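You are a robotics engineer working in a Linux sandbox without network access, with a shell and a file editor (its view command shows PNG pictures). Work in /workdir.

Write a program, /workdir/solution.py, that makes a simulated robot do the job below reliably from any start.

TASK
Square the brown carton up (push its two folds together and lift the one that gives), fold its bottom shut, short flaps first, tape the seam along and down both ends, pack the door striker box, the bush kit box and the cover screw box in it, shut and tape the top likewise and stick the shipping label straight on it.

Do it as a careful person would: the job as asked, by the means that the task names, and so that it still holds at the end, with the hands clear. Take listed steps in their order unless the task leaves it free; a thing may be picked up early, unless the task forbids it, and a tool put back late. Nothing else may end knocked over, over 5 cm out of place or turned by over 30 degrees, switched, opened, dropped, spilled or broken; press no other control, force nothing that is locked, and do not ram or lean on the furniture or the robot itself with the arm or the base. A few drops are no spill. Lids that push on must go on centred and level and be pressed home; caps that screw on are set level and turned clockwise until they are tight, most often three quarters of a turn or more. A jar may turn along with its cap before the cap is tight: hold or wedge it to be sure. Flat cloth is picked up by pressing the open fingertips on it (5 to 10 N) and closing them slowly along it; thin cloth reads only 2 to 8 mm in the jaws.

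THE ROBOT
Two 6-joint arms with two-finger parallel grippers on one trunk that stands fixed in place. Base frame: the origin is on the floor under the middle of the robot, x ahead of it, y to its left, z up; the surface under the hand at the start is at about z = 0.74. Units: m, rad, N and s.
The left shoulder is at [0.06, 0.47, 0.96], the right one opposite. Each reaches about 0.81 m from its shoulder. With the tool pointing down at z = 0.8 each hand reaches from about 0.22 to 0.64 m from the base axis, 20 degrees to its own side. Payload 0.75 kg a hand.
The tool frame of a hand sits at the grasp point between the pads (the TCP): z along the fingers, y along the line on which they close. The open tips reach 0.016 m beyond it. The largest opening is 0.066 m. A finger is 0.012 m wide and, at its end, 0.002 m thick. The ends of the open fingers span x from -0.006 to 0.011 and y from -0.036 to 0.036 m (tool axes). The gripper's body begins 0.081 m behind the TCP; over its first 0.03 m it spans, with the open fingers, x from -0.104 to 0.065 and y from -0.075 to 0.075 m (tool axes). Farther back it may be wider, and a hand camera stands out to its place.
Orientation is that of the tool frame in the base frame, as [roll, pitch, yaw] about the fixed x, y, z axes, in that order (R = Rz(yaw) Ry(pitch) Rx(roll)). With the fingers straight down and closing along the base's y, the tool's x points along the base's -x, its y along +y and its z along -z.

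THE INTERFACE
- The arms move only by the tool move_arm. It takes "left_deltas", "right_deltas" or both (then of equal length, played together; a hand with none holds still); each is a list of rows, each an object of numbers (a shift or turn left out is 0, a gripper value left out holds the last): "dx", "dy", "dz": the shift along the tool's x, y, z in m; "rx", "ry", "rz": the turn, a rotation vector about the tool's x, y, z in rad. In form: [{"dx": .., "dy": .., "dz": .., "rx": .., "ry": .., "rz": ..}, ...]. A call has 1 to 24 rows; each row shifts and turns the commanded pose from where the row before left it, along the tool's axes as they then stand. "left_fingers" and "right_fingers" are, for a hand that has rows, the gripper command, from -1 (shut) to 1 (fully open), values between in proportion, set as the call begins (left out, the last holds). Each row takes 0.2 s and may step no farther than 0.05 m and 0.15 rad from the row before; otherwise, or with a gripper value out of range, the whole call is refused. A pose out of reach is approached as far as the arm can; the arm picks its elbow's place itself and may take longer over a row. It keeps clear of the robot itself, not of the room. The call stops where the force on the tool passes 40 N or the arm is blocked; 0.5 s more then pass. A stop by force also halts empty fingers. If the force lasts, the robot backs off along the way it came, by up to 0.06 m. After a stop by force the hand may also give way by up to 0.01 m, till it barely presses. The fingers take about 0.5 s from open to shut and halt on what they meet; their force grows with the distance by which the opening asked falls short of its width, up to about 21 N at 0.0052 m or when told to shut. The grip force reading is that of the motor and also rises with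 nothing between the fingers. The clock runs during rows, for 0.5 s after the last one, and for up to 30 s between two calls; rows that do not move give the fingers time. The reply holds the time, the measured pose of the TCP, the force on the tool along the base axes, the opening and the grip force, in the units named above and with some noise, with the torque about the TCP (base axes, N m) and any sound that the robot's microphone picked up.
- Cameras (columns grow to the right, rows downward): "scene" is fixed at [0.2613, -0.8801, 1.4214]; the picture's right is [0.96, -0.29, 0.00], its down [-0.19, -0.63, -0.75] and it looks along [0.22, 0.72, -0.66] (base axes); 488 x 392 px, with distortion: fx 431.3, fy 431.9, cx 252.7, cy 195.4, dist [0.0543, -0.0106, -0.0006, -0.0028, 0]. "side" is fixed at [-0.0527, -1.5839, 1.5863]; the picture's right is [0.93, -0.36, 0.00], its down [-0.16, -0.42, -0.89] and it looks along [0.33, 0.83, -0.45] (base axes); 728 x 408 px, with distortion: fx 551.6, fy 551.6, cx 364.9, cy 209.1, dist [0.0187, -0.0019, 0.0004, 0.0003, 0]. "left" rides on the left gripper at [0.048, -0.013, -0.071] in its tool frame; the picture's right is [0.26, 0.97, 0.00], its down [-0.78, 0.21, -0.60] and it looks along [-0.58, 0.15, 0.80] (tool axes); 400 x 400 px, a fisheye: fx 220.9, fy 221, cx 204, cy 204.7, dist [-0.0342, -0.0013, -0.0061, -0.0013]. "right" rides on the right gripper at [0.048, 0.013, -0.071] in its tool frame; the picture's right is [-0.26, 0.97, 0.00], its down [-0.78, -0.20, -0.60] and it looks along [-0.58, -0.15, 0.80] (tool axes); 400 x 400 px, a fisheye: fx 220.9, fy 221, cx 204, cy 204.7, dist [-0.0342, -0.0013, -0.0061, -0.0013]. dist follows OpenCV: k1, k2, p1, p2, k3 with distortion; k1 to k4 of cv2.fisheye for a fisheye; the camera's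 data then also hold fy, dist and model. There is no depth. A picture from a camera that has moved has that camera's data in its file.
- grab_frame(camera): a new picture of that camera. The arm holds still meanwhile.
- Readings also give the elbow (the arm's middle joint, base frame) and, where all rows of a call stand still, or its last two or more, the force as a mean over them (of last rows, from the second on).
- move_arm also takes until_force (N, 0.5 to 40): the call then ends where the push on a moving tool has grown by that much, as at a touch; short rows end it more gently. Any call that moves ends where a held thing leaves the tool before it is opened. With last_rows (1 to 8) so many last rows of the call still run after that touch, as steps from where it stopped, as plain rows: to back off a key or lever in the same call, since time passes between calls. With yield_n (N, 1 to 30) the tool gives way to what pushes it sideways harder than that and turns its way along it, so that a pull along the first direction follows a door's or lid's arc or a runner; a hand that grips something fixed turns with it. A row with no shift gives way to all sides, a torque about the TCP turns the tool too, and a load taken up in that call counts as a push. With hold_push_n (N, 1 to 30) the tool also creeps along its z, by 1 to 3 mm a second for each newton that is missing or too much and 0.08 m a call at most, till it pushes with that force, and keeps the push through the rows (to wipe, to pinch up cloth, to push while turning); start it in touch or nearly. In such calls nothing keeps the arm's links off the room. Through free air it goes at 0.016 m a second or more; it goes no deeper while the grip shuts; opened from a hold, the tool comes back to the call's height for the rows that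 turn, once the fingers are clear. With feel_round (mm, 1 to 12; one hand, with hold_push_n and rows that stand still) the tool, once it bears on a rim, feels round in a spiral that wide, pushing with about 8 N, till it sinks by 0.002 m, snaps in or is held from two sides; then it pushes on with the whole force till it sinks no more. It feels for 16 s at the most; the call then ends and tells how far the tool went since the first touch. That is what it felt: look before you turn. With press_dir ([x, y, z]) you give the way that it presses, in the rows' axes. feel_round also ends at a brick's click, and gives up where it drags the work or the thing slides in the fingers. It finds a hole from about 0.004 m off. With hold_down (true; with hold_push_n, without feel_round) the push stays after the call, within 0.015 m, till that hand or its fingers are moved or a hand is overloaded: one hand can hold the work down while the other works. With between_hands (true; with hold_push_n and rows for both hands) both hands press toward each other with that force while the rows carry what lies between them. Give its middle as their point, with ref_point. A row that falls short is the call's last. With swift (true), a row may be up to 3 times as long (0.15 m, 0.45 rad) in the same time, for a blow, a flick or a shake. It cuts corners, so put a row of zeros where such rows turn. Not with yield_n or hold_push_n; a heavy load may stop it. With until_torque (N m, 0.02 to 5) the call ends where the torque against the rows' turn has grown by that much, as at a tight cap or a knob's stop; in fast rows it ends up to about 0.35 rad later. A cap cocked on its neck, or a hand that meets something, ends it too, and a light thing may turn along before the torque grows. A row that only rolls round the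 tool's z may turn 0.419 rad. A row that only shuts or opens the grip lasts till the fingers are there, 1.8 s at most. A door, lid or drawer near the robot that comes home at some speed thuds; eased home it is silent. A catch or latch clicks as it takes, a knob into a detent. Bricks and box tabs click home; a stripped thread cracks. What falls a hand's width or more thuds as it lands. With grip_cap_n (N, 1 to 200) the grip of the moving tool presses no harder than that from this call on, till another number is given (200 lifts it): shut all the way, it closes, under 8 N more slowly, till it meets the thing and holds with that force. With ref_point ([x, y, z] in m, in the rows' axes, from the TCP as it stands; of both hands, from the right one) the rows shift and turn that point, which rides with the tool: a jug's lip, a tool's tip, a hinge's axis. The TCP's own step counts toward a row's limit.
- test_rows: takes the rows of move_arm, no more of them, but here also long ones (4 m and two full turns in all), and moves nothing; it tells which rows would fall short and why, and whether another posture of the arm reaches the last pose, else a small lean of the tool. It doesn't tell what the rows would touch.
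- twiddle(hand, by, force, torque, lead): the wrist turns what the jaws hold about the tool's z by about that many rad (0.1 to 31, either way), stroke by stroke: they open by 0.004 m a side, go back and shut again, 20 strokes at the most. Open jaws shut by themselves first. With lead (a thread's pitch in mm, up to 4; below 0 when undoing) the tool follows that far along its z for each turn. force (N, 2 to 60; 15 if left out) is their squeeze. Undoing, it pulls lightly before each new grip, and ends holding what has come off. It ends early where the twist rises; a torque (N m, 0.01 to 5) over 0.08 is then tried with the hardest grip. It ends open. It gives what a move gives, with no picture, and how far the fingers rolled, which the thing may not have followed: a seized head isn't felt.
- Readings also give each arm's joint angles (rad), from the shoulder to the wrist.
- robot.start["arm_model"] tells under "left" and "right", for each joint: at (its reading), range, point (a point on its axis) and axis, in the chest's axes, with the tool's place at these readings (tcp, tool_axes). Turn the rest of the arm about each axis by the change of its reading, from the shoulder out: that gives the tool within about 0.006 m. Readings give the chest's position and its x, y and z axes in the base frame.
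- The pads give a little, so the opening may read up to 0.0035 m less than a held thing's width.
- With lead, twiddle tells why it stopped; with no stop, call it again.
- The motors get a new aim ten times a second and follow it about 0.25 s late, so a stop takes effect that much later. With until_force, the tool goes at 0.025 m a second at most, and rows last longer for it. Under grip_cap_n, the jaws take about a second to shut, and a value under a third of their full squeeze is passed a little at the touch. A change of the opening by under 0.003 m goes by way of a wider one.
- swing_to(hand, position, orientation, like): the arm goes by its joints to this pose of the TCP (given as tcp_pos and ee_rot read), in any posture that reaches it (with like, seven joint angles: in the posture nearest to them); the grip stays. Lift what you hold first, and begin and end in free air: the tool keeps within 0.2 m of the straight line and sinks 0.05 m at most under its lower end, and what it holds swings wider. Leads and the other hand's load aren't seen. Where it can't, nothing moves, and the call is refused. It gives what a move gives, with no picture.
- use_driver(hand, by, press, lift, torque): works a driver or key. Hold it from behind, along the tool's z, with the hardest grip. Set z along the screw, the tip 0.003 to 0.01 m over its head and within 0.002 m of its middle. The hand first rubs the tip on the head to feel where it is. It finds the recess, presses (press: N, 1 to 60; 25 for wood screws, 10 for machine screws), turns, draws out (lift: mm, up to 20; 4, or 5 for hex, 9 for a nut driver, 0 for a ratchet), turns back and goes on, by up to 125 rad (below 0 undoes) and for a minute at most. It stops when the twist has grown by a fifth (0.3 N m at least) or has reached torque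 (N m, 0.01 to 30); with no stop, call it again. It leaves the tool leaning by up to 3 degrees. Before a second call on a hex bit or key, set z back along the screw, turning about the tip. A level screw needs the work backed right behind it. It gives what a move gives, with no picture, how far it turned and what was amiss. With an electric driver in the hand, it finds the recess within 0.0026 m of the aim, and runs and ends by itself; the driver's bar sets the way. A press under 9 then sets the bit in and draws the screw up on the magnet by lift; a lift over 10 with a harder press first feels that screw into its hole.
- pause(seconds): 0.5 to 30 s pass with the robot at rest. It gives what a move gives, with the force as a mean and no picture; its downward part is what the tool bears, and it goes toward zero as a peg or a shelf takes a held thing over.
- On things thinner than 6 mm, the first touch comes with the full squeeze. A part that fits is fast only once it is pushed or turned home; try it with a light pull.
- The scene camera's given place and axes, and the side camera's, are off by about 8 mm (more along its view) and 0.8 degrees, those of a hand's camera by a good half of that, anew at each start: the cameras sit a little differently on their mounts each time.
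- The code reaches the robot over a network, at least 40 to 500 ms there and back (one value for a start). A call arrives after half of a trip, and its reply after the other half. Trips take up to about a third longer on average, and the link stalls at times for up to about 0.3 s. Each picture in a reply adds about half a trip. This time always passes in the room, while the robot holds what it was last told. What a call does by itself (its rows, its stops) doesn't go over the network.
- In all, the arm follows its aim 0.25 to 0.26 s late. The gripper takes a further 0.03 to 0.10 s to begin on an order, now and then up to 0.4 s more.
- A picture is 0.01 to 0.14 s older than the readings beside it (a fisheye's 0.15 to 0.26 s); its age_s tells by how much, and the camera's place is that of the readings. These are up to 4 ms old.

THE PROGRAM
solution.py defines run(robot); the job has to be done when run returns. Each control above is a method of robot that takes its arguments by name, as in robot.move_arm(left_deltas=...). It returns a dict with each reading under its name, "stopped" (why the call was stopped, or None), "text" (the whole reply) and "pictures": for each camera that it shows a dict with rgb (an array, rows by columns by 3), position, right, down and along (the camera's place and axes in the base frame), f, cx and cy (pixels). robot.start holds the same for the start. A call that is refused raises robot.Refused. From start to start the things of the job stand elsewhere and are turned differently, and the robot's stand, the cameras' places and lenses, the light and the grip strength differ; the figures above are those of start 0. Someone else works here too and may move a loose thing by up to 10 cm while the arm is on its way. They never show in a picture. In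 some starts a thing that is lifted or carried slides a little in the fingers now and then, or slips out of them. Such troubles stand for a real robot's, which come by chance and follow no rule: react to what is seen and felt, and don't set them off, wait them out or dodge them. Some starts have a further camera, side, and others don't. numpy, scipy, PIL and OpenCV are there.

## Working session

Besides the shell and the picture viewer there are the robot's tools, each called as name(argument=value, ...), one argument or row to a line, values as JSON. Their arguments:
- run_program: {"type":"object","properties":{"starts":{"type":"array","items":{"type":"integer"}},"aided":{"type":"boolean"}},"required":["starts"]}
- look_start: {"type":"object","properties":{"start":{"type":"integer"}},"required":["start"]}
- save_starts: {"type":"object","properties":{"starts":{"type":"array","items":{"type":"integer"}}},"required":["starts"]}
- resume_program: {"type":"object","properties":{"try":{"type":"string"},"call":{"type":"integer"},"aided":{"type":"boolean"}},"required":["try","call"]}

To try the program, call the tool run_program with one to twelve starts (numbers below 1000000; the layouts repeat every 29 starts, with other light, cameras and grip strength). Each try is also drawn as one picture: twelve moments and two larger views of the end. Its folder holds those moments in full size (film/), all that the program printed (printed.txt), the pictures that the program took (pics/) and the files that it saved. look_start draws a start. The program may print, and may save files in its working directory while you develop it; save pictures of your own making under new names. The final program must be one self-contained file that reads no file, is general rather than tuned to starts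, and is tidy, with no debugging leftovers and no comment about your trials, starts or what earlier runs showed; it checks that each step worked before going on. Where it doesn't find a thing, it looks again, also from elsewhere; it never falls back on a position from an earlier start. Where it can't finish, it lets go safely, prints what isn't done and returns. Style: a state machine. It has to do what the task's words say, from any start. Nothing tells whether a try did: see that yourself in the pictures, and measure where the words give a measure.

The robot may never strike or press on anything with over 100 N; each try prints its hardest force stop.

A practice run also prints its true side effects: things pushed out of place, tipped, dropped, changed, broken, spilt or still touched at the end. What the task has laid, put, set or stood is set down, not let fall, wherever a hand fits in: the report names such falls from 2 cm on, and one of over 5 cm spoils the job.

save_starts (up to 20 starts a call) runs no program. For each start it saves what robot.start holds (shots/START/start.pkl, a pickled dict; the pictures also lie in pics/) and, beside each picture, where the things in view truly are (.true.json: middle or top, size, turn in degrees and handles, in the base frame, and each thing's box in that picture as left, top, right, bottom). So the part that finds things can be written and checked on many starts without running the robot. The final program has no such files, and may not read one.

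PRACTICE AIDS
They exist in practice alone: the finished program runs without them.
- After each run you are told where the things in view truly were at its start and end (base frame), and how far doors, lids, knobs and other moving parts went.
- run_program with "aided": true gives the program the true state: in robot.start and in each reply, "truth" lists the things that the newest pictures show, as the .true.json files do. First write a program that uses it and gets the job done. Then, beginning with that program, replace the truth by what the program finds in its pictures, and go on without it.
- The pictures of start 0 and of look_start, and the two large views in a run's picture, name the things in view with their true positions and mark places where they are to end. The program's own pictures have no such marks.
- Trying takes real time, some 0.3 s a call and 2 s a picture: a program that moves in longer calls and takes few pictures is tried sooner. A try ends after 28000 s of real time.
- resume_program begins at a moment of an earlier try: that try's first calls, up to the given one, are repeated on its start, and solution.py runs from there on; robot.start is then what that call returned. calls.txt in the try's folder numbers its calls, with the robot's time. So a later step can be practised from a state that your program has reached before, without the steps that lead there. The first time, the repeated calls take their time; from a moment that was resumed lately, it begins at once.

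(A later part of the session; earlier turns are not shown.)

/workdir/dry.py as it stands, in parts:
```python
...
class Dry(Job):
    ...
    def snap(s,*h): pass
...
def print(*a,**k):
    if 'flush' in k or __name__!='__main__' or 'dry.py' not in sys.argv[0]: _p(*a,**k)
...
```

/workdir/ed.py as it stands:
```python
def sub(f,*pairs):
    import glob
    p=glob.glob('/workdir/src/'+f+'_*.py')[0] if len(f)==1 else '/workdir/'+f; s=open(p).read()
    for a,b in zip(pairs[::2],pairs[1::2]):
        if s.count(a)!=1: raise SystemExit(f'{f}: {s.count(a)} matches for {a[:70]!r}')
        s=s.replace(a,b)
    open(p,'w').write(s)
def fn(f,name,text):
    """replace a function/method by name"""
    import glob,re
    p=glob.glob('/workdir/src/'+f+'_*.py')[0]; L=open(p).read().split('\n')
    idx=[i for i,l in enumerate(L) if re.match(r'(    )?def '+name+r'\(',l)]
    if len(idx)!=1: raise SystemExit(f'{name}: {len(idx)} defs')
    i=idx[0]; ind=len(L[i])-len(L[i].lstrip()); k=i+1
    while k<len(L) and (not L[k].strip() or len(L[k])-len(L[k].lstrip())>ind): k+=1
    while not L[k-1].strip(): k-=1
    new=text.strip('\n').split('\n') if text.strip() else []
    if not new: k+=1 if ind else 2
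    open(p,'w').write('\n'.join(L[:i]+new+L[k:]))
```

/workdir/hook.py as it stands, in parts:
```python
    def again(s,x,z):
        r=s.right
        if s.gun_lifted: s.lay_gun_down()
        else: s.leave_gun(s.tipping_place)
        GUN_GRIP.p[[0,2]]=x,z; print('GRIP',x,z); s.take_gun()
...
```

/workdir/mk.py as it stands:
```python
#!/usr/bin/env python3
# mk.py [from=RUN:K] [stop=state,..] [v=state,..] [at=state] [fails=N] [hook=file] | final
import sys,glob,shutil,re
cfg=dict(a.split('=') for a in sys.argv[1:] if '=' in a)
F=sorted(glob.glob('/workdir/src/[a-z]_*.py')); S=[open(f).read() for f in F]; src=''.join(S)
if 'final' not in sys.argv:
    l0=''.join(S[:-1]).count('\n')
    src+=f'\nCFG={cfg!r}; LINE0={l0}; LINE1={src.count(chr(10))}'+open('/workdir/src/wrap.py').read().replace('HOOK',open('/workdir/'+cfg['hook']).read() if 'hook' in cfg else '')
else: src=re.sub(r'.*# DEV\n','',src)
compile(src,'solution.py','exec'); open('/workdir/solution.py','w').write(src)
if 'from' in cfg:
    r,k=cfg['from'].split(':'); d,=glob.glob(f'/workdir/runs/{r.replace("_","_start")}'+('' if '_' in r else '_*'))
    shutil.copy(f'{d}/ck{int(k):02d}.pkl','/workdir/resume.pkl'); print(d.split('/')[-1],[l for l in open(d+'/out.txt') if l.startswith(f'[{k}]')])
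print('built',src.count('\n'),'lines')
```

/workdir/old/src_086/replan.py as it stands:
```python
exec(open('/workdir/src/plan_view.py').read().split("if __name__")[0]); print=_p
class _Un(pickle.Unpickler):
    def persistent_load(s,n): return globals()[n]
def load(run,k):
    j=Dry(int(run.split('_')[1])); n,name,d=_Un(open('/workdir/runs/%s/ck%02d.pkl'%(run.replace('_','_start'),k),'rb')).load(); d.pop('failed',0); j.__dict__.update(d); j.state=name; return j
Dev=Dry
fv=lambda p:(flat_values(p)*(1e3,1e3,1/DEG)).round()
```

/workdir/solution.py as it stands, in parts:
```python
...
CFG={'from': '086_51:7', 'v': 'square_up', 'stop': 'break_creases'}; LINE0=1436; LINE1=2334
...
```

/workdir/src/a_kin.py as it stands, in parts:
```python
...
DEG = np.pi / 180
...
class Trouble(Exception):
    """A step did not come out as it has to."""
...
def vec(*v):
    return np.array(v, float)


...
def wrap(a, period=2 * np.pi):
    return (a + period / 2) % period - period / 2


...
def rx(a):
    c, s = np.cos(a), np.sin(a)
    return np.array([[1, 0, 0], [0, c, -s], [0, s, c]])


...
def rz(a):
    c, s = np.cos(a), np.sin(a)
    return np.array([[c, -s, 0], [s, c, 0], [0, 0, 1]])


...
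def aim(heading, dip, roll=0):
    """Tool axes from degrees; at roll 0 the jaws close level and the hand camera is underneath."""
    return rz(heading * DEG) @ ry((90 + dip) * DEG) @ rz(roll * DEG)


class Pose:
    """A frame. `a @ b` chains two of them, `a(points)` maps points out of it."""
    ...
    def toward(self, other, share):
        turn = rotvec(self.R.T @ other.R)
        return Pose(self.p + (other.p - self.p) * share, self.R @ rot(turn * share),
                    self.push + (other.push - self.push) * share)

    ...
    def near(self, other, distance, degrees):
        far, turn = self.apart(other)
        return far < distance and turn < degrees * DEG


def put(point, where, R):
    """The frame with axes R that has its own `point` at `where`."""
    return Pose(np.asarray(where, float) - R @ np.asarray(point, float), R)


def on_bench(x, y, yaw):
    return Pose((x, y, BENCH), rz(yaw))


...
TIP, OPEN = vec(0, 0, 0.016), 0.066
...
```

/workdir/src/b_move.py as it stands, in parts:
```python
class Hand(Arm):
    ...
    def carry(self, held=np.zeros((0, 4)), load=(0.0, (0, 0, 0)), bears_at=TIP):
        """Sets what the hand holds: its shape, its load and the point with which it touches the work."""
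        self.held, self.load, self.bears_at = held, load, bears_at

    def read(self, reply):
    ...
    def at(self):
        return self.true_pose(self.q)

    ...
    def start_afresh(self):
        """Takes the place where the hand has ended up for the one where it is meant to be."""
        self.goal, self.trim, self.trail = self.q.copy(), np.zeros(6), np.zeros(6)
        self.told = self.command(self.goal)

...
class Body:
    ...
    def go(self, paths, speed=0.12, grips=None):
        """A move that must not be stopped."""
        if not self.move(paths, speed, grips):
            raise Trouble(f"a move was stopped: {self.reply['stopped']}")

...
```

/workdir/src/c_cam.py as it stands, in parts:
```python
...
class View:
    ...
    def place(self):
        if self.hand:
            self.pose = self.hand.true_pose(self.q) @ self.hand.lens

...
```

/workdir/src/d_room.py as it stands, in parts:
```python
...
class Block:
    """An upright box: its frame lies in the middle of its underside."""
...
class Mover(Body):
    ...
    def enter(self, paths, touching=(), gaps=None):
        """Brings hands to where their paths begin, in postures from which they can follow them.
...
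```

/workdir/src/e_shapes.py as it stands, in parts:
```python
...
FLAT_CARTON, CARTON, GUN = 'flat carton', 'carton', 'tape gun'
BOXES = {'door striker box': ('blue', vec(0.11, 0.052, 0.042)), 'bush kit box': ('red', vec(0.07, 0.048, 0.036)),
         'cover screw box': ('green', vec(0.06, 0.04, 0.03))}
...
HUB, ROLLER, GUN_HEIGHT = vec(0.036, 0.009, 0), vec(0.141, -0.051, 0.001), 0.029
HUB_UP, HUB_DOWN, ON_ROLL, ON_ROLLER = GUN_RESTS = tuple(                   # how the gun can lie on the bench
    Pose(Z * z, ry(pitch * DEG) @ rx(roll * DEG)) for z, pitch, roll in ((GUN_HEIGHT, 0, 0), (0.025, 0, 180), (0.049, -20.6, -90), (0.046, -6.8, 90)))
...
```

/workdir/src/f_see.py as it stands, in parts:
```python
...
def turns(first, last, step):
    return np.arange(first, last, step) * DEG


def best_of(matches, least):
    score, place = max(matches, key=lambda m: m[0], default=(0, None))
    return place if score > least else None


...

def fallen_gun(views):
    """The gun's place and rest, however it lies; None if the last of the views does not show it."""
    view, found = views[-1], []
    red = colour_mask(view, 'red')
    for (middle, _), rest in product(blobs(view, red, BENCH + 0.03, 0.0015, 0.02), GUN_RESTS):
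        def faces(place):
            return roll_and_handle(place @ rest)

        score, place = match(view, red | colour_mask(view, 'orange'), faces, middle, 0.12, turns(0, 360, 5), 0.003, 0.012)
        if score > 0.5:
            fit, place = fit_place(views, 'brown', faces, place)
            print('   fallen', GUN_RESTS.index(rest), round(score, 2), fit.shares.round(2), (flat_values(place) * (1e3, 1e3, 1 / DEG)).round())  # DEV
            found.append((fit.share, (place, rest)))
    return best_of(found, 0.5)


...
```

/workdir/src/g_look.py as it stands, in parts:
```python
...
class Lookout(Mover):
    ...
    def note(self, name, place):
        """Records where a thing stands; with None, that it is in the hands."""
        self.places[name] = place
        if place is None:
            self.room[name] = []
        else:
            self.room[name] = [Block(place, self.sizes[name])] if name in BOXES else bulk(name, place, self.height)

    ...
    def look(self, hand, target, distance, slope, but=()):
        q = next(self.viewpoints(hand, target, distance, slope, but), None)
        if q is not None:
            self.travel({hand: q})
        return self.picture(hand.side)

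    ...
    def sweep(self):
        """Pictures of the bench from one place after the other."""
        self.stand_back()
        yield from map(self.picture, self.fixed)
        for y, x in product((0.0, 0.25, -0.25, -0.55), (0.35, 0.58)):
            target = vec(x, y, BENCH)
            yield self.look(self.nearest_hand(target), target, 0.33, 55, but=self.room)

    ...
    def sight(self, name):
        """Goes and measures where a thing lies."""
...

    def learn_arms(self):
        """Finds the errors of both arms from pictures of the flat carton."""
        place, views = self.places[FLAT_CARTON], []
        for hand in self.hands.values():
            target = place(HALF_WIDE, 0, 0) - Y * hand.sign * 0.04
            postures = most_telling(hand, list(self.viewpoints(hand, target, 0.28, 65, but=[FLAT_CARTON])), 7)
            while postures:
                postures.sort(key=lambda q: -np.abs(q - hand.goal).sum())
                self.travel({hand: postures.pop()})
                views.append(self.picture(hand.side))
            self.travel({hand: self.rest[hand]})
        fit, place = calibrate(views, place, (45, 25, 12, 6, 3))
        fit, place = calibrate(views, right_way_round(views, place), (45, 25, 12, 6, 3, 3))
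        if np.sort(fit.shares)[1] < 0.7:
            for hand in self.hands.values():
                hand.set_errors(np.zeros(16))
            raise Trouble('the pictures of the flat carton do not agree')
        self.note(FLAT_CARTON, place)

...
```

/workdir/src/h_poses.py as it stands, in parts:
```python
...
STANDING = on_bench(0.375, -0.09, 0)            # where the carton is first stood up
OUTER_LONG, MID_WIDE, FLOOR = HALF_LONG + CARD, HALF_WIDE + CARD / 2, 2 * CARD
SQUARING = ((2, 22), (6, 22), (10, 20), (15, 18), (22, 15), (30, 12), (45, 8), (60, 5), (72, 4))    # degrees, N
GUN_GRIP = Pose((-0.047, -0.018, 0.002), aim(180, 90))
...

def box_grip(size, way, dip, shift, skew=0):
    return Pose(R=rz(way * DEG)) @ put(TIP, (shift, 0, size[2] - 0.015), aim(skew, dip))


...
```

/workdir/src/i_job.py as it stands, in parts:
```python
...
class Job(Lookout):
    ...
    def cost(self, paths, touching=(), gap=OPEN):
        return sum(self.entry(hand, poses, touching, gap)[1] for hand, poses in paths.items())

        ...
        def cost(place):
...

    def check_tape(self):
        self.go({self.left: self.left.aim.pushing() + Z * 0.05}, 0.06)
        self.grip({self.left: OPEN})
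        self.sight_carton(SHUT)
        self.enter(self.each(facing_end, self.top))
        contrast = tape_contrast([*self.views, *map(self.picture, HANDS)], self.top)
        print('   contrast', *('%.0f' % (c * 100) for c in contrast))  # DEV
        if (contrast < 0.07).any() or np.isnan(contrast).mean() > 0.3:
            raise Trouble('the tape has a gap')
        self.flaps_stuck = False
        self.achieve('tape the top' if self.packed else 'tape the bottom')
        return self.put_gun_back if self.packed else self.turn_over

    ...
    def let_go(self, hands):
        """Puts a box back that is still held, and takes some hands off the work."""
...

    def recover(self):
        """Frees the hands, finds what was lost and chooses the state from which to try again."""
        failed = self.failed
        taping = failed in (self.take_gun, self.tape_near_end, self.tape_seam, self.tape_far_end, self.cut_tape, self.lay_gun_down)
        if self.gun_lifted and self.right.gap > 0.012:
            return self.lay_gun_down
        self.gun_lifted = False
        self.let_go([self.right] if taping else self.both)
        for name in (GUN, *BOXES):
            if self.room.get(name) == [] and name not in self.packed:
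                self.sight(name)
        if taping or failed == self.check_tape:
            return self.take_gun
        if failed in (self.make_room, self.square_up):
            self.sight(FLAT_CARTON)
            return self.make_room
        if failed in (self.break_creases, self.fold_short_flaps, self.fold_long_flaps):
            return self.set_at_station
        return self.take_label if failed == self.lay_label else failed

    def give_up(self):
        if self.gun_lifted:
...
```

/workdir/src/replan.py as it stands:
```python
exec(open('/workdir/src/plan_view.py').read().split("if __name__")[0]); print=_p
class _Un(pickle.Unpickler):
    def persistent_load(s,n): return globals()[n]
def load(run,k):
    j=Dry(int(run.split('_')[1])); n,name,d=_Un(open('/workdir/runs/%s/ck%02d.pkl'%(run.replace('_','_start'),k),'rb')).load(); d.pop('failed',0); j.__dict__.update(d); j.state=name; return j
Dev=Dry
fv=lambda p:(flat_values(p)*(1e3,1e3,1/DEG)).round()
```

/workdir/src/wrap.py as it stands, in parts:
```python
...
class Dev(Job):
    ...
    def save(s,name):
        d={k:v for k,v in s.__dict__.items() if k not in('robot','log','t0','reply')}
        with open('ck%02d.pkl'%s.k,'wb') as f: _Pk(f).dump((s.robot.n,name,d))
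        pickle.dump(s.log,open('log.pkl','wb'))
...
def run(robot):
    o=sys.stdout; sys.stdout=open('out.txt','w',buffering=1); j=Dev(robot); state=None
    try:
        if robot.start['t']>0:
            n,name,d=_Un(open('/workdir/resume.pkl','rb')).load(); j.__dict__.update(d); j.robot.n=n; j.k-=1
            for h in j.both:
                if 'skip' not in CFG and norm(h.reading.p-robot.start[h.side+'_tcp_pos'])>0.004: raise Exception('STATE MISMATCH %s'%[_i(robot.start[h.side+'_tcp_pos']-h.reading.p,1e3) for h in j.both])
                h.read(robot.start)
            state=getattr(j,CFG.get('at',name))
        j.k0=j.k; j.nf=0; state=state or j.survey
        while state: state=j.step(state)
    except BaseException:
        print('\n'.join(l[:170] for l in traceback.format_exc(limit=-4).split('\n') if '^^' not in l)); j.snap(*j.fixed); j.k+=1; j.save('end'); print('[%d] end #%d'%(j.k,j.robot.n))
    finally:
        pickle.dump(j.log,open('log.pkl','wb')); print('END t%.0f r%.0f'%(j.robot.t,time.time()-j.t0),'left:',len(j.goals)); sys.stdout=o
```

View /workdir/v/m.png

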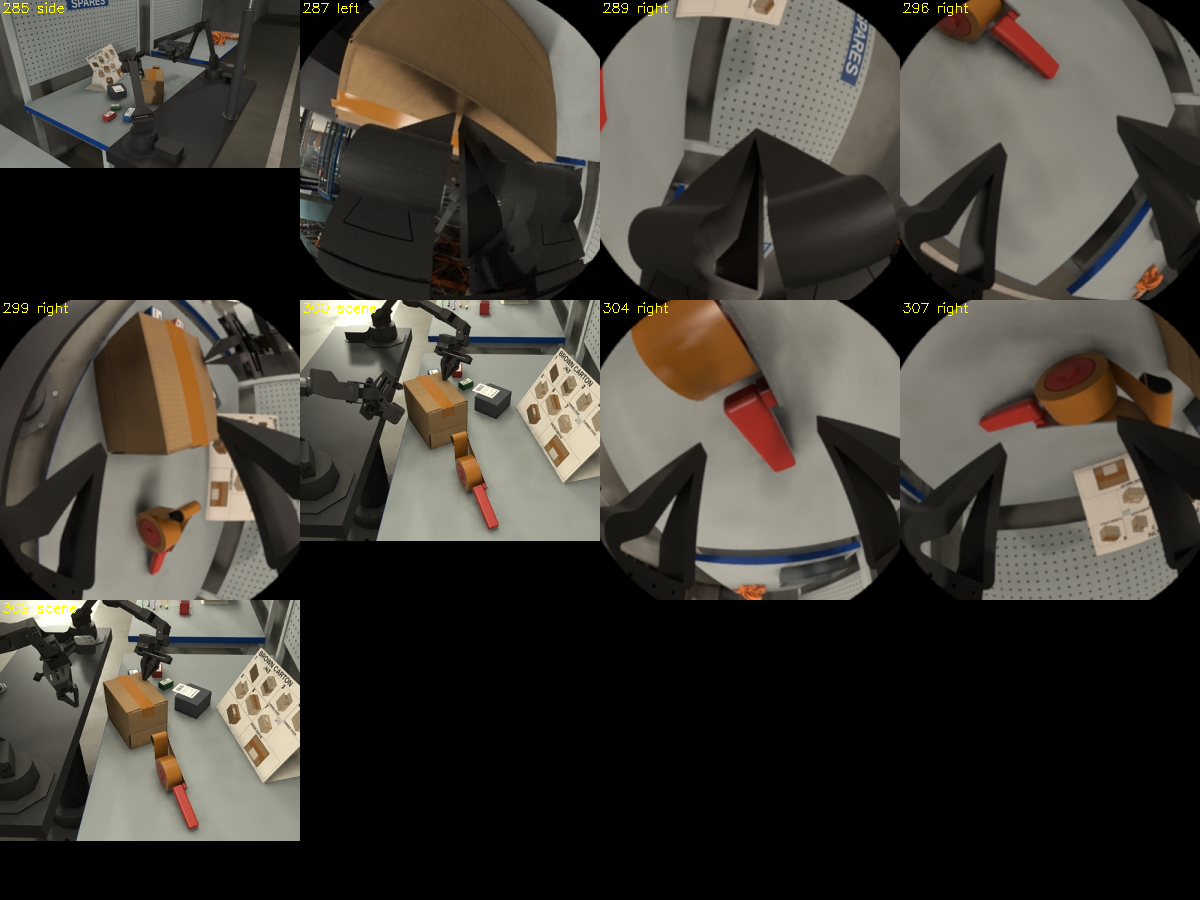

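```bash
cd /workdir && export OMP_NUM_THREADS=1 OPENBLAS_NUM_THREADS=1 && sed -n 22,110p src/a_kin.py && python3 - <<'E'
from ed import *
sub('f',"def fallen_gun(views):","def fallen_gun(views, least):","            found.append((fit.share, (place, rest)))\n    return best_of(found, 0.5)","            found.append((fit.share, (place, rest)))\n    return best_of(found, least)","        if score > 0.5:\n","        if score > 0.45:\n")
sub('g',"""    def learn_arms(self):
""","""    def sight_fallen_gun(self):
        \"\"\"Goes and finds the gun's place and rest after it has left the fingers.\"\"\"
        self.room[GUN] = [Block(on_bench(*self.right.at.p[:2], 0), (0.4, 0.4, 0.15))]
        for view in self.sweep():
            rough = fallen_gun([view], 0.4)
            if rough:
                self.room[GUN] = [Block(rough[0], (0.31, 0.12, 0.11))]
                found = fallen_gun([view, self.look(self.right, rough[0].p, 0.35, 55, [GUN])], 0.65)
                if found:
                    self.places[GUN] = found[0]
                    return found
        raise Trouble('the tape gun is nowhere to be seen')

    def learn_arms(self):
""")
sub('h',"""OUTER_LONG, MID_WIDE""","""CLEARING = on_bench(0.42, -0.52, 45 * DEG)      # where there is room to turn a fallen gun
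OUTER_LONG, MID_WIDE""",
"""def box_grip(size""","""def on_handle(rest, along, dips):
    return [Pose(rest(along, GUN_GRIP.p[1], 0), aim(0, dip, roll)) for dip in dips for roll in (0, 180)]


def clearing_ways(place, rest):
    \"\"\"Ways to slide a fallen gun to the clearing and to lean it, if it stands on edge, till it will lie hub up.\"\"\"
    arrived, side = Pose(CLEARING.p, place.R), rest.R[1, 2]
    places = [place, *(arrived.toward(CLEARING, s) for s in np.linspace(0, 1, 5))]
    places += [CLEARING @ put(-Y * side * 0.027, -Y * side * 0.027, rx(side * a)) for a in turns(10, 51, 20)]
    return [[p @ grip for p in places] for grip in on_handle(rest, -0.062, (72, 55))]


def flipping_ways(place):
    \"\"\"Ways to lift a gun that lies hub down by its tail, so that it swings into line with the fingers, and to roll it over.\"\"\"
    up = place.R @ vec(0.12, 0, 0.3)
    return [[place @ grip, *(place @ grip @ Pose(R=rz(s * a)) + up for a in turns(0, 181, 90)), place @ grip @ Pose(R=rz(np.pi)) + Z * 0.006]
            for grip in on_handle(HUB_DOWN, -0.12, (50,)) for s in (1, -1)]


def box_grip(size""")
sub('i',"""    def check_tape(self):
""","""    def right_gun(self):
        \"\"\"Finds a gun that has left the fingers and brings it, step by step, to lie as it is gripped.\"\"\"
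        right, (place, rest) = self.right, self.sight_fallen_gun()
        if rest is HUB_UP and any(place.near(good, 0.06, 25) for good in (CLEARING, self.gun_home, self.tipping_place)):
            self.note(GUN, place)
            return self.check_tape if self.flaps_stuck else self.take_gun
        ways = flipping_ways(place) if rest is HUB_DOWN and place.near(CLEARING, 0.06, 25) else clearing_ways(place, rest)
        path = min(([way[0] @ Pose(-Z * 0.1), *way] for way in ways), key=lambda path: self.cost({right: path}, ['bench', GUN]))
        self.enter({right: path}, ['bench', GUN], {right: OPEN})
        self.go({right: path[1]}, 0.08)
        self.grip({right: 0})
        self.go({right: path[2:]}, 0.08)
        self.snap()  # DEV
        self.grip({right: OPEN})
        self.go({right: path[-1] @ Pose(-Z * 0.06) + Z * 0.02}, 0.04)
        return self.right_gun

    def check_tape(self):
""")
fn('i','recover','''
    def recover(self):
        """Frees the hands, finds what was lost and chooses the state from which to try again."""
        failed = self.failed
        if self.gun_lifted and self.right.gap > 0.012:
            return self.lay_gun_down
        self.gun_lifted = False
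        if failed in (self.take_gun, self.tape_near_end, self.tape_seam, self.tape_far_end, self.cut_tape, self.lay_gun_down, self.right_gun):
            self.let_go([self.right])
            return self.right_gun if self.gun_home else self.take_gun
        self.let_go(self.both)
        for name in (GUN, *BOXES):
            if self.room.get(name) == [] and name not in self.packed:
                self.sight(name)
        if failed in (self.make_room, self.square_up):
            self.sight(FLAT_CARTON)
            return self.make_room
        if failed in (self.break_creases, self.fold_short_flaps, self.fold_long_flaps):
            return self.set_at_station
        return {self.check_tape: self.take_gun, self.lay_label: self.take_label}.get(failed, failed)
''')
E
cat > /tmp/t2.py <<'E'
exec(open('/workdir/src/replan.py').read())
j=load('086_38',18); r=j.right
j.room[GUN]=[]
for k,rest in enumerate(GUN_RESTS):
    print(k,[ ''.join('%d'%min(9,min(j.cost({r:[w[0]@Pose(-Z*.1),*w]},['bench',GUN]) for w in clearing_ways(on_bench(x,y,a),rest))) for a in turns(0,360,45)) for x,y in ((.52,-.4),(.33,-.8),(.35,-.4),(.55,-.6))])
print([round(j.cost({r:[w[0]@Pose(-Z*.1),*w]},['bench',GUN]),1) for w in flipping_ways(CLEARING)])
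E
python3 /tmp/t2.py
```

```text
def vec(*v):
    return np.array(v, float)


def first(items):
    return items[0]


def norm(v):
    return float(np.linalg.norm(v))


def unit(v):
    return np.asarray(v, float) / norm(v)


def wrap(a, period=2 * np.pi):
    return (a + period / 2) % period - period / 2


def rot(v):
    return Rotation.from_rotvec(v).as_matrix()


def rotvec(R):
    return Rotation.from_matrix(R).as_rotvec()


def rx(a):
    c, s = np.cos(a), np.sin(a)
    return np.array([[1, 0, 0], [0, c, -s], [0, s, c]])


def ry(a):
    c, s = np.cos(a), np.sin(a)
    return np.array([[c, 0, s], [0, 1, 0], [-s, 0, c]])


def rz(a):
    c, s = np.cos(a), np.sin(a)
    return np.array([[c, -s, 0], [s, c, 0], [0, 0, 1]])


def axes(z, x=None, y=None):
    """The rotation with this z whose x (or y) is nearest to the one given."""
    z = unit(z)
    y = unit(np.cross(z, x if y is None else np.cross(y, z)))
    return np.stack([np.cross(y, z), y, z], 1)


def aim(heading, dip, roll=0):
    """Tool axes from degrees; at roll 0 the jaws close level and the hand camera is underneath."""
    return rz(heading * DEG) @ ry((90 + dip) * DEG) @ rz(roll * DEG)


class Pose:
    """A frame. `a @ b` chains two of them, `a(points)` maps points out of it."""

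    def __init__(self, p=(0, 0, 0), R=None, push=(0, 0, 0)):
        self.p = np.array(p, float)
        self.R = np.eye(3) if R is None else R
        self.push = np.array(push, float)

    def pushing(self, force=(0, 0, 0)):
        """The same pose, for a tool that is to bear on something with this force."""
        return Pose(self.p, self.R, force)

    def __matmul__(self, other):
        return Pose(self.p + self.R @ other.p, self.R @ other.R)

    def __call__(self, *points):
        return np.asarray(points[0] if len(points) == 1 else points, float) @ self.R.T + self.p

    def __add__(self, shift):
        return Pose(self.p + shift, self.R, self.push)

    def __sub__(self, shift):
        return self + -shift

    @property
    def inv(self):
        return Pose(-self.R.T @ self.p, self.R.T)

    @property
    def yaw(self):
        return float(np.arctan2(self.R[1, 0], self.R[0, 0]))

    def toward(self, other, share):Traceback (most recent call last):
  File "/tmp/t2.py", line 2, in <module>
    j=load('086_38',18); r=j.right
  File "<string>", line 5, in load
  File "<string>", line 3, in persistent_load
KeyError: 'Proxy'
```

```bash
cd /workdir && export OMP_NUM_THREADS=1 OPENBLAS_NUM_THREADS=1 && python3 - <<'E'
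from ed import *
sub('src/wrap.py',"if k not in('robot','log','t0','reply')}","if k not in('robot','log','t0','reply')}; d['failed']=s.name if name=='trouble' else s.failed and s.failed.__name__",
"j.robot.n=n; j.k-=1","j.robot.n=n; j.k-=1; j.failed=getattr(j,d['failed'] or j.name); name=name.replace('trouble','recover')")
E
sed -i 's/,18)/,16)/' /tmp/t2.py; python3 /tmp/t2.py
```

```text
0 ['30119266', '21112239', '92111299', '20199222']
1 ['20119939', '21122239', '99111296', '20199922']
2 ['41129999', '21222269', '93122299', '31299953']
3 ['64499999', '55996669', '99555699', '54999966']
[np.float64(3.2), np.float64(2.8), np.float64(3.1), np.float64(2.9)]
```

```bash
cd /workdir && export OMP_NUM_THREADS=1 OPENBLAS_NUM_THREADS=1 && python3 - <<'E'
from ed import *
fn('h','on_handle','''
def on_handle(rest, *grips):
    return [Pose(rest(along, GUN_GRIP.p[1], 0), aim(0, dip, roll)) for along, dip in grips for roll in (0, 180)]
''')
sub('h',"on_handle(rest, -0.062, (72, 55))","on_handle(rest, (-0.062, 72), (-0.062, 55), (-0.075, 90), (-0.09, 105))","on_handle(HUB_DOWN, -0.12, (50,))","on_handle(HUB_DOWN, (-0.12, 50))","turns(10, 51, 20)","turns(15, 46, 15)")
sub('i',"key=lambda path: self.cost({right: path}, ['bench', GUN]))","key=lambda path: max(self.cost({right: path}, ['bench', GUN]), 5))")
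E
python3 /tmp/t2.py; ./mk.py from=086_38:16 at=right_gun v=right_gun stop=turn_over fails=1
```

```text
0 ['30111166', '21111239', '90111199', '10111122']
1 ['20111239', '21111239', '92111196', '10111222']
2 ['41112299', '21122259', '91112299', '11122253']
3 ['41226999', '32293349', '92223399', '31229933']
[np.float64(3.2), np.float64(2.8), np.float64(3.1), np.float64(2.9)]
086_start38 ['[16] trouble #289\n']
built 2517 lines
```

```bash
cd /workdir && ./mk.py from=086_38:16 v=right_gun stop=turn_over fails=1
```

```text
086_start38 ['[16] trouble #289\n']
built 2517 lines
```

resume_program(
  try="086_start38",
  call=289,
  aided=true,
)

```text
start 38: the program ran to its end; ended at 477 s after 2 calls; force stops 0; side effects: sp carton back bottom is still touched; sp gun is still touched; picture: runs/088_start38/film.png
truly, at the start (base frame, m): door striker box middle [0.343, 0.218, 0.761], turned 108.0 degrees; brown carton inside top [0.358, -0.144, 0.818], turned -85.0 degrees; bush kit box middle [0.407, 0.068, 0.758], turned 161.0 degrees; cover screw box middle [0.487, 0.19, 0.755], turned -140.0 degrees; shipping label middle [0.575, 0.057, 0.815], turned -123.0 degrees; brown carton back wall middle [0.416, -0.29, 0.751], turned to 178.0 degrees (shut 90.0, open 0.0); brown carton back top flap middle [0.504, -0.282, 0.751], turned to 0.0 degrees (shut 90.0, open 0.0); brown carton right wall middle [0.419, -0.325, 0.744], turned to 2.0 degrees (shut 90.0, open 0.0); brown carton back bottom flap middle [0.327, -0.297, 0.751], turned to 0.0 degrees (shut 90.0, open 0.0); brown carton left wall middle [0.399, -0.105, 0.748], turned to 2.0 degrees (shut 90.0, open 0.0); brown carton front top flap middle [0.491, -0.132, 0.742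], turned to 0.0 degrees (shut 90.0, open 0.0); brown carton right top flap middle [0.503, -0.317, 0.744], turned to -0.0 degrees (shut 90.0, open 0.0); brown carton left top flap middle [0.484, -0.098, 0.748], turned to 0.0 degrees (shut 90.0, open 0.0); brown carton front bottom flap middle [0.314, -0.148, 0.742], turned to 0.0 degrees (shut 90.0, open 0.0); brown carton right bottom flap middle [0.334, -0.332, 0.744], turned to -0.0 degrees (shut 90.0, open 0.0); brown carton left bottom flap middle [0.315, -0.113, 0.748], turned to 0.0 degrees (shut 90.0, open 0.0)
truly, at the end (base frame, m): brown carton middle [0.31, -0.133, 0.866], turned -59.0 degrees; door striker box middle [0.343, 0.218, 0.761], turned 108.0 degrees; brown carton inside top [0.376, -0.094, 0.911], turned -59.0 degrees; bush kit box middle [0.442, 0.299, 0.758], turned -89.0 degrees; cover screw box middle [0.487, 0.19, 0.755], turned -140.0 degrees; shipping label middle [0.575, 0.057, 0.815], turned -123.0 degrees; brown carton back bottom flap middle [0.412, -0.078, 0.917], turned to 90.3 degrees (shut 90.0, open 0.0); brown carton left bottom flap middle [0.338, -0.033, 0.913], turned to 90.0 degrees (shut 90.0, open 0.0); brown carton back wall middle [0.444, -0.058, 0.866], turned to 92.1 degrees (shut 90.0, open 0.0); brown carton front bottom flap middle [0.343, -0.113, 0.917], turned to 90.2 degrees (shut 90.0, open 0.0); brown carton left wall middle [0.319, 0.0, 0.866], turned to 87.9 degrees (shut 90.0, open 0.0); brown carton right bottom flap middle [0.416, -0.158, 0.913], turned to 90.0 degrees (shut 90.0, open 0.0); red tape gun middle [0.494, -0.431, 0.813], turned 84.0 degrees; brown carton right wall middle [0.435, -0.192, 0.866], turned to 87.9 degrees (shut 90.0, open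 0.0); brown carton left top flap middle [0.319, 0.0, 0.781], turned to 0.0 degrees (shut 90.0, open 0.0); brown carton front top flap middle [0.311, -0.133, 0.778], turned to 1.4 degrees (shut 90.0, open 0.0)
truly, parts that move: brown carton back wall turns from 90 (shut) to 0 (open) degrees: 178 at the start, 51.4 to 178 on the way, 92.1 at the end; brown carton back top flap turns from 90 (shut) to 0 (open) degrees: 0 at the start, -0.7 to 0.6 on the way, -0.5 at the end; brown carton right wall turns from 90 (shut) to 0 (open) degrees: 2 at the start, 2 to 128.6 on the way, 87.9 at the end; brown carton back bottom flap turns from 90 (shut) to 0 (open) degrees: 0 at the start, 0 to 90.3 on the way, 90.3 at the end; brown carton left wall turns from 90 (shut) to 0 (open) degrees: 2 at the start, 2 to 128.6 on the way, 87.9 at the end; brown carton front top flap turns from 90 (shut) to 0 (open) degrees: 0 at the start, -0.2 to 1.7 on the way, 1.4 at the end; brown carton right top flap turns from 90 (shut) to 0 (open) degrees: -0 at the start, -0 to -0 on the way, -0 at the end; brown carton left top flap turns from 90 (shut) to 0 (open) degrees: 0 at the start, 0 to 0 on the way, 0 at the end
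```

```bash
cd /workdir && cut -c1-200 runs/088_start38/out.txt | tail -7
```

```text
  File "solution.py", line 2509, in run
    if 'skip' not in CFG and norm(h.reading.p-robot.start[h.side+'_tcp_pos'])>0.004: raise Exception('STATE MISMATCH %s'%[_i(robot.start[h.side+'_tcp_pos']-h.reading.p,1e
Exception: STATE MISMATCH ['(0,0,0)', '(-24,-63,-78)']

  #291 T yaw-59 tilt90 bbf=90.3 fbf=90.2 ftf=1.4 in[0.376,-0.094,0.911] lbf=90 lw=87.9 rbf=90 rw=87.9
[16] end #291
END t476 r2 left: 7
```

```bash
cd /workdir && cat > hook.py <<'E'
    def drop(s):
        r=s.right; r.start_afresh(); h,a,b=map(float,CFG['drop'].split(','))
        gun=r.aim@s.gun_grip.inv
        s.go({r:[r.aim+Z*h,gun@Pose(R=rx(-a*DEG)@rz(b*DEG))@s.gun_grip+Z*h]}); s.grip({r:OPEN}); r.carry()
        s.go({r:r.aim@Pose(-Z*0.06)},0.2); s.grip({r:0}); return s.recover
E
./mk.py from=086_38:16 v=right_gun stop=check_tape fails=1 hook=hook.py at=drop skip=0 drop=0.01,5,0
```

```text
086_start38 ['[16] trouble #289\n']
built 2522 lines
```

resume_program(
  try="086_start38",
  call=289,
  aided=true,
)

```text
start 38: the program ran to its end; ended at 521 s after 34 calls; force stops 0; side effects: sp carton back bottom is still touched; picture: runs/089_start38/film.png
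truly, at the start (base frame, m): door striker box middle [0.343, 0.218, 0.761], turned 108.0 degrees; brown carton inside top [0.358, -0.144, 0.818], turned -85.0 degrees; bush kit box middle [0.407, 0.068, 0.758], turned 161.0 degrees; cover screw box middle [0.487, 0.19, 0.755], turned -140.0 degrees; shipping label middle [0.575, 0.057, 0.815], turned -123.0 degrees; brown carton back wall middle [0.416, -0.29, 0.751], turned to 178.0 degrees (shut 90.0, open 0.0); brown carton back top flap middle [0.504, -0.282, 0.751], turned to 0.0 degrees (shut 90.0, open 0.0); brown carton right wall middle [0.419, -0.325, 0.744], turned to 2.0 degrees (shut 90.0, open 0.0); brown carton back bottom flap middle [0.327, -0.297, 0.751], turned to 0.0 degrees (shut 90.0, open 0.0); brown carton left wall middle [0.399, -0.105, 0.748], turned to 2.0 degrees (shut 90.0, open 0.0); brown carton front top flap middle [0.491, -0.132, 0.742], turned to 0.0 degrees (shut 90.0, open 0.0); brown carton right top flap middle [0.503, -0.317, 0.744], turned to -0.0 degrees (shut 90.0, open 0.0); brown carton left top flap middle [0.484, -0.098, 0.748], turned to 0.0 degrees (shut 90.0, open 0.0); brown carton front bottom flap middle [0.314, -0.148, 0.742], turned to 0.0 degrees (shut 90.0, open 0.0); brown carton right bottom flap middle [0.334, -0.332, 0.744], turned to -0.0 degrees (shut 90.0, open 0.0); brown carton left bottom flap middle [0.315, -0.113, 0.748], turned to 0.0 degrees (shut 90.0, open 0.0)
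truly, at the end (base frame, m): brown carton middle [0.31, -0.133, 0.866], turned -59.0 degrees; door striker box middle [0.343, 0.218, 0.761], turned 108.0 degrees; brown carton inside top [0.376, -0.093, 0.911], turned -59.0 degrees; bush kit box middle [0.442, 0.299, 0.758], turned -89.0 degrees; cover screw box middle [0.487, 0.19, 0.755], turned -140.0 degrees; shipping label middle [0.575, 0.057, 0.815], turned -123.0 degrees; brown carton back bottom flap middle [0.412, -0.078, 0.917], turned to 90.2 degrees (shut 90.0, open 0.0); brown carton left bottom flap middle [0.338, -0.033, 0.913], turned to 89.9 degrees (shut 90.0, open 0.0); brown carton back wall middle [0.444, -0.058, 0.866], turned to 92.1 degrees (shut 90.0, open 0.0); brown carton front bottom flap middle [0.343, -0.113, 0.917], turned to 90.0 degrees (shut 90.0, open 0.0); brown carton left wall middle [0.32, 0.0, 0.866], turned to 87.9 degrees (shut 90.0, open 0.0); brown carton right bottom flap middle [0.416, -0.158, 0.913], turned to 89.9 degrees (shut 90.0, open 0.0); brown carton back top flap middle [0.445, -0.058, 0.778], turned to -0.4 degrees (shut 90.0, open 0.0); brown carton right wall middle [0.435, -0.191, 0.866], turned to 87.9 degrees (shut 90.0, open 0.0); brown carton left top flap middle [0.32, 0.0, 0.781], turned to 0.0 degrees (shut 90.0, open 0.0); brown carton front top flap middle [0.311, -0.133, 0.778], turned to 1.3 degrees (shut 90.0, open 0.0)
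truly, parts that move: brown carton back wall turns from 90 (shut) to 0 (open) degrees: 178 at the start, 92.1 to 178 on the way, 92.1 at the end; brown carton back top flap turns from 90 (shut) to 0 (open) degrees: 0 at the start, -0.5 to 0 on the way, -0.4 at the end; brown carton right wall turns from 90 (shut) to 0 (open) degrees: 2 at the start, 2 to 87.9 on the way, 87.9 at the end; brown carton back bottom flap turns from 90 (shut) to 0 (open) degrees: 0 at the start, 0 to 90.3 on the way, 90.2 at the end; brown carton left wall turns from 90 (shut) to 0 (open) degrees: 2 at the start, 2 to 87.9 on the way, 87.9 at the end; brown carton front top flap turns from 90 (shut) to 0 (open) degrees: 0 at the start, 0 to 1.3 on the way, 1.3 at the end; brown carton right top flap turns from 90 (shut) to 0 (open) degrees: -0 at the start, -0 to -0 on the way, -0 at the end; brown carton left top flap turns from 90 (shut) to 0 (open) degrees: 0 at the start, 0 to 0 on the way, 0 at the end
```

```bash
cd /workdir && cut -c1-150 runs/089_start38/out.txt | uniq | grep -v 'fallen.*\[0\.[0-4]'; ./pv.py 089 4 0.6 right_gun | tail -1
```

```text
[16] drop #289 t476 r0
[17] recover #293 t481 r8
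[18] lay_gun_down #293 t481 r8
   in hand 0.18 [ 0.  -1.9  0.2  0.  -0.1  1.3]
  #298 L573 r(574,-608,767)e(-28,24,33)F(-3,2,2)g24.5 right hand out of reach, approached as far as the arm can: row 13 (row 13: the arm can't take th
lay_gun_down: the right hand has left its path
   at Trouble [('lay_gun_down', 682), ('tip_gun', 573), ('play', -1152)]
  #304 T yaw-59 tilt90 bbf=90.3 fbf=90.1 in[0.376,-0.093,0.911] lbf=90 lw=87.9 rbf=90 rw=87.9
[19] trouble #304
[20] recover #304 t497 r38
[21] right_gun #308 t503 r46
   fallen 0 0.63 [1.] [ 605. -461.   78.]
   fallen 1 0.56 [0.8] [ 601. -457.   99.]
   fallen 2 0.6 [0.65] [ 603. -481.   90.]
   fallen 3 0.57 [0.54] [ 603. -482.   91.]
   fallen 0 0.61 [0.99] [ 605. -461.   78.]
   fallen 1 0.55 [0.8] [ 601. -457.   99.]
   fallen 2 0.57 [0.66] [ 603. -480.   91.]
   fallen 3 0.55 [0.59] [ 602. -484.   92.]
   fallen 0 0.76 [0.99 0.96] [ 605. -459.   78.]
   fallen 1 0.68 [0.76 0.57] [ 604. -459.  102.]
   fallen 0 0.75 [0.99 0.95] [ 605. -459.   78.]
   fallen 1 0.68 [0.78 0.6 ] [ 604. -459.  102.]
  #315 L694 r(474,-470,986)e(1,-1,0)F(-3,0,-1)g66.0
right_gun: the work is out of reach
   at Trouble [('right_gun', 694), ('enter', -853), ('entries', -861)]
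  #321 T yaw-59 tilt90 bbf=90.2 fbf=90 ftf=1.3 in[0.376,-0.093,0.911] lbf=89.9 lw=87.9 rbf=89.9 rw=87.9
[22] trouble #321
[23] recover #321 t520 r74
  #323 T yaw-59 tilt90 bbf=90.2 fbf=90 ftf=1.3 in[0.376,-0.093,0.911] lbf=89.9 lw=87.9 rbf=89.9 rw=87.9
END t520 r76 left: 7
```

View /workdir/v/m.png

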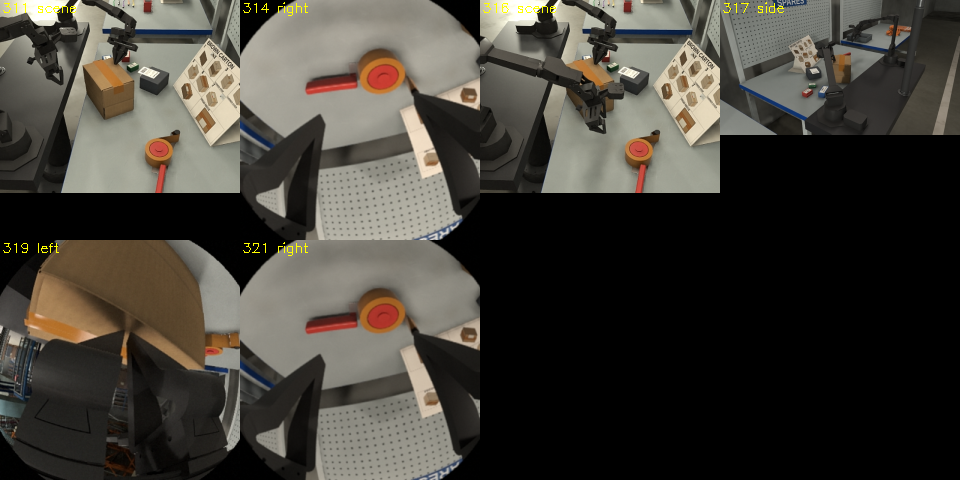

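```bash
cd /workdir && export OMP_NUM_THREADS=1 OPENBLAS_NUM_THREADS=1 && python3 - <<'E'
from ed import *
fn('h','clearing_ways','''
def clearing_ways(place, rest):
    """Ways to slide a fallen gun to the clearing and to lean it, if it stands on edge, till it will lie hub up."""
    arrived, side = Pose(CLEARING.p, place.R), rest.R[1, 2]
    places = [arrived.toward(CLEARING, s) for s in np.linspace(0, 1, 5)]
    places += [CLEARING @ put(-Y * side * 0.027, -Y * side * 0.027, rx(side * a)) for a in turns(15, 46, 15)]
    return [[place @ Pose(grip.p, rx(lean * DEG) @ grip.R), *(p @ grip for p in places)] for lean in (0, -15, 15, -30, 30)
            for grip in on_handle(rest, (-0.062, 72), (-0.062, 55), (-0.075, 90), (-0.09, 105))]
''')
sub('i',"""        path = min(([way[0] @ Pose(-Z * 0.1), *way] for way in ways), key=lambda path: max(self.cost({right: path}, ['bench', GUN]), 5))
""","""        paths = [[way[0] @ Pose(-Z * 0.1), *way] for way in ways]
        path = next((path for most in (5, 15) for path in paths if self.cost({right: path}, ['bench', GUN]) < most), paths[0])
""")
E
sed -i 's/(.55,-.6))/(.6,-.46),(.64,-.65))/' /tmp/t2.py; python3 /tmp/t2.py;  cat > hook.py <<'E'
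    def drop(s):
        r=s.right; r.start_afresh(); h,a,b=map(float,CFG['drop'].split(','))
        gun=r.aim@s.gun_grip.inv
        s.go({r:[r.aim+Z*h,gun@put(HUB,HUB,rx(-a*DEG)@rz(b*DEG))@s.gun_grip+Z*h]}); s.grip({r:OPEN}); r.carry()
        s.go({r:r.aim@Pose(-Z*0.08)},0.2); s.gun_lifted=False; return s.recover
E
./mk.py from=086_38:16 v=right_gun stop=check_tape fails=0 hook=hook.py at=drop skip=0 drop=0.06,35,0
```

```text
Still running in the background as job /tmp/bash_jobs.1000/6a8caee32b22 (pid 14560).
```

```bash
cd /workdir && cat /tmp/bash_jobs.1000/6a8caee32b22/stdout; pkill -f t2.py; sleep 3; cat /tmp/bash_jobs.1000/6a8caee32b22/stdout | tail -2
```

```text
0 ['10011133', '11111233', '90011146', '10011222', '10149222']
1 ['10011134', '21111233', '91111195', '10012222', '20139222']
2 ['11112295', '21122255', '91112299', '11122253', '21149253']
3 ['21226956', '22223336', '92223398', '21226933', '31299933']
[np.float64(3.2), np.float64(2.8), np.float64(3.1), np.float64(2.9)]
086_start38 ['[16] trouble #289\n']
built 2524 lines
086_start38 ['[16] trouble #289\n']
built 2524 lines
```

resume_program(
  try="086_start38",
  call=289,
  aided=true,
)

```text
start 38: the program ran to its end; ended at 546 s after 50 calls; force stops 0; side effects: sp carton back bottom is still touched; picture: runs/090_start38/film.png
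truly, at the start (base frame, m): door striker box middle [0.343, 0.218, 0.761], turned 108.0 degrees; brown carton inside top [0.358, -0.144, 0.818], turned -85.0 degrees; bush kit box middle [0.407, 0.068, 0.758], turned 161.0 degrees; cover screw box middle [0.487, 0.19, 0.755], turned -140.0 degrees; shipping label middle [0.575, 0.057, 0.815], turned -123.0 degrees; brown carton back wall middle [0.416, -0.29, 0.751], turned to 178.0 degrees (shut 90.0, open 0.0); brown carton back top flap middle [0.504, -0.282, 0.751], turned to 0.0 degrees (shut 90.0, open 0.0); brown carton right wall middle [0.419, -0.325, 0.744], turned to 2.0 degrees (shut 90.0, open 0.0); brown carton back bottom flap middle [0.327, -0.297, 0.751], turned to 0.0 degrees (shut 90.0, open 0.0); brown carton left wall middle [0.399, -0.105, 0.748], turned to 2.0 degrees (shut 90.0, open 0.0); brown carton front top flap middle [0.491, -0.132, 0.742], turned to 0.0 degrees (shut 90.0, open 0.0); brown carton right top flap middle [0.503, -0.317, 0.744], turned to -0.0 degrees (shut 90.0, open 0.0); brown carton left top flap middle [0.484, -0.098, 0.748], turned to 0.0 degrees (shut 90.0, open 0.0); brown carton front bottom flap middle [0.314, -0.148, 0.742], turned to 0.0 degrees (shut 90.0, open 0.0); brown carton right bottom flap middle [0.334, -0.332, 0.744], turned to -0.0 degrees (shut 90.0, open 0.0); brown carton left bottom flap middle [0.315, -0.113, 0.748], turned to 0.0 degrees (shut 90.0, open 0.0)
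truly, at the end (base frame, m): brown carton middle [0.31, -0.133, 0.866], turned -59.0 degrees; door striker box middle [0.343, 0.218, 0.761], turned 108.0 degrees; brown carton inside top [0.376, -0.093, 0.911], turned -59.0 degrees; bush kit box middle [0.442, 0.299, 0.758], turned -89.0 degrees; cover screw box middle [0.487, 0.19, 0.755], turned -140.0 degrees; shipping label middle [0.575, 0.057, 0.815], turned -123.0 degrees; brown carton back bottom flap middle [0.412, -0.078, 0.917], turned to 90.2 degrees (shut 90.0, open 0.0); brown carton left bottom flap middle [0.338, -0.033, 0.913], turned to 89.9 degrees (shut 90.0, open 0.0); brown carton back wall middle [0.444, -0.058, 0.866], turned to 92.2 degrees (shut 90.0, open 0.0); brown carton front bottom flap middle [0.343, -0.113, 0.917], turned to 90.0 degrees (shut 90.0, open 0.0); brown carton left wall middle [0.32, 0.0, 0.866], turned to 87.8 degrees (shut 90.0, open 0.0); brown carton right bottom flap middle [0.416, -0.158, 0.913], turned to 89.9 degrees (shut 90.0, open 0.0); brown carton back top flap middle [0.445, -0.058, 0.778], turned to -0.3 degrees (shut 90.0, open 0.0); red tape gun middle [0.502, -0.451, 0.817], turned 71.0 degrees; brown carton right wall middle [0.435, -0.191, 0.866], turned to 87.8 degrees (shut 90.0, open 0.0); brown carton left top flap middle [0.32, 0.0, 0.781], turned to 0.0 degrees (shut 90.0, open 0.0)
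truly, parts that move: brown carton back wall turns from 90 (shut) to 0 (open) degrees: 178 at the start, 92.1 to 178 on the way, 92.2 at the end; brown carton back top flap turns from 90 (shut) to 0 (open) degrees: 0 at the start, -0.5 to 0 on the way, -0.3 at the end; brown carton right wall turns from 90 (shut) to 0 (open) degrees: 2 at the start, 2 to 87.9 on the way, 87.8 at the end; brown carton back bottom flap turns from 90 (shut) to 0 (open) degrees: 0 at the start, 0 to 90.3 on the way, 90.2 at the end; brown carton left wall turns from 90 (shut) to 0 (open) degrees: 2 at the start, 2 to 87.9 on the way, 87.8 at the end; brown carton front top flap turns from 90 (shut) to 0 (open) degrees: 0 at the start, 0 to 1.3 on the way, 1.2 at the end; brown carton right top flap turns from 90 (shut) to 0 (open) degrees: -0 at the start, -0 to -0 on the way, -0 at the end; brown carton left top flap turns from 90 (shut) to 0 (open) degrees: 0 at the start, 0 to 0 on the way, 0 at the end
```

```bash
cd /workdir && cut -c1-150 runs/090_start38/out.txt | uniq | grep -v 'fallen.*\[0\.[0-4]' | head -30; ./pv.py 090 5 0.5 right_gun | tail -1
```

```text
[16] drop #289 t476 r0
[17] recover #292 t481 r6
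[18] right_gun #296 t485 r11
   fallen 3 0.65 [0.55] [ 532. -423.  177.]
   fallen 2 0.59 [0.59 0.59] [ 519. -387. -109.]
   fallen 2 0.6 [0.52 0.57] [ 519. -386. -108.]
right_gun: the tape gun is nowhere to be seen
   at Trouble [('right_gun', 688), ('sight_fallen_gun', -297)]
  #337 T yaw-59 tilt90 bbf=90.2 fbf=90 in[0.376,-0.093,0.911] lbf=89.9 lw=87.8 rbf=89.9 rw=87.8
[19] trouble #337
[20] recover #337 t545 r97
  #339 T yaw-59 tilt90 bbf=90.2 fbf=90 in[0.376,-0.093,0.911] lbf=89.9 lw=87.8 rbf=89.9 rw=87.8
END t545 r98 left: 7
```

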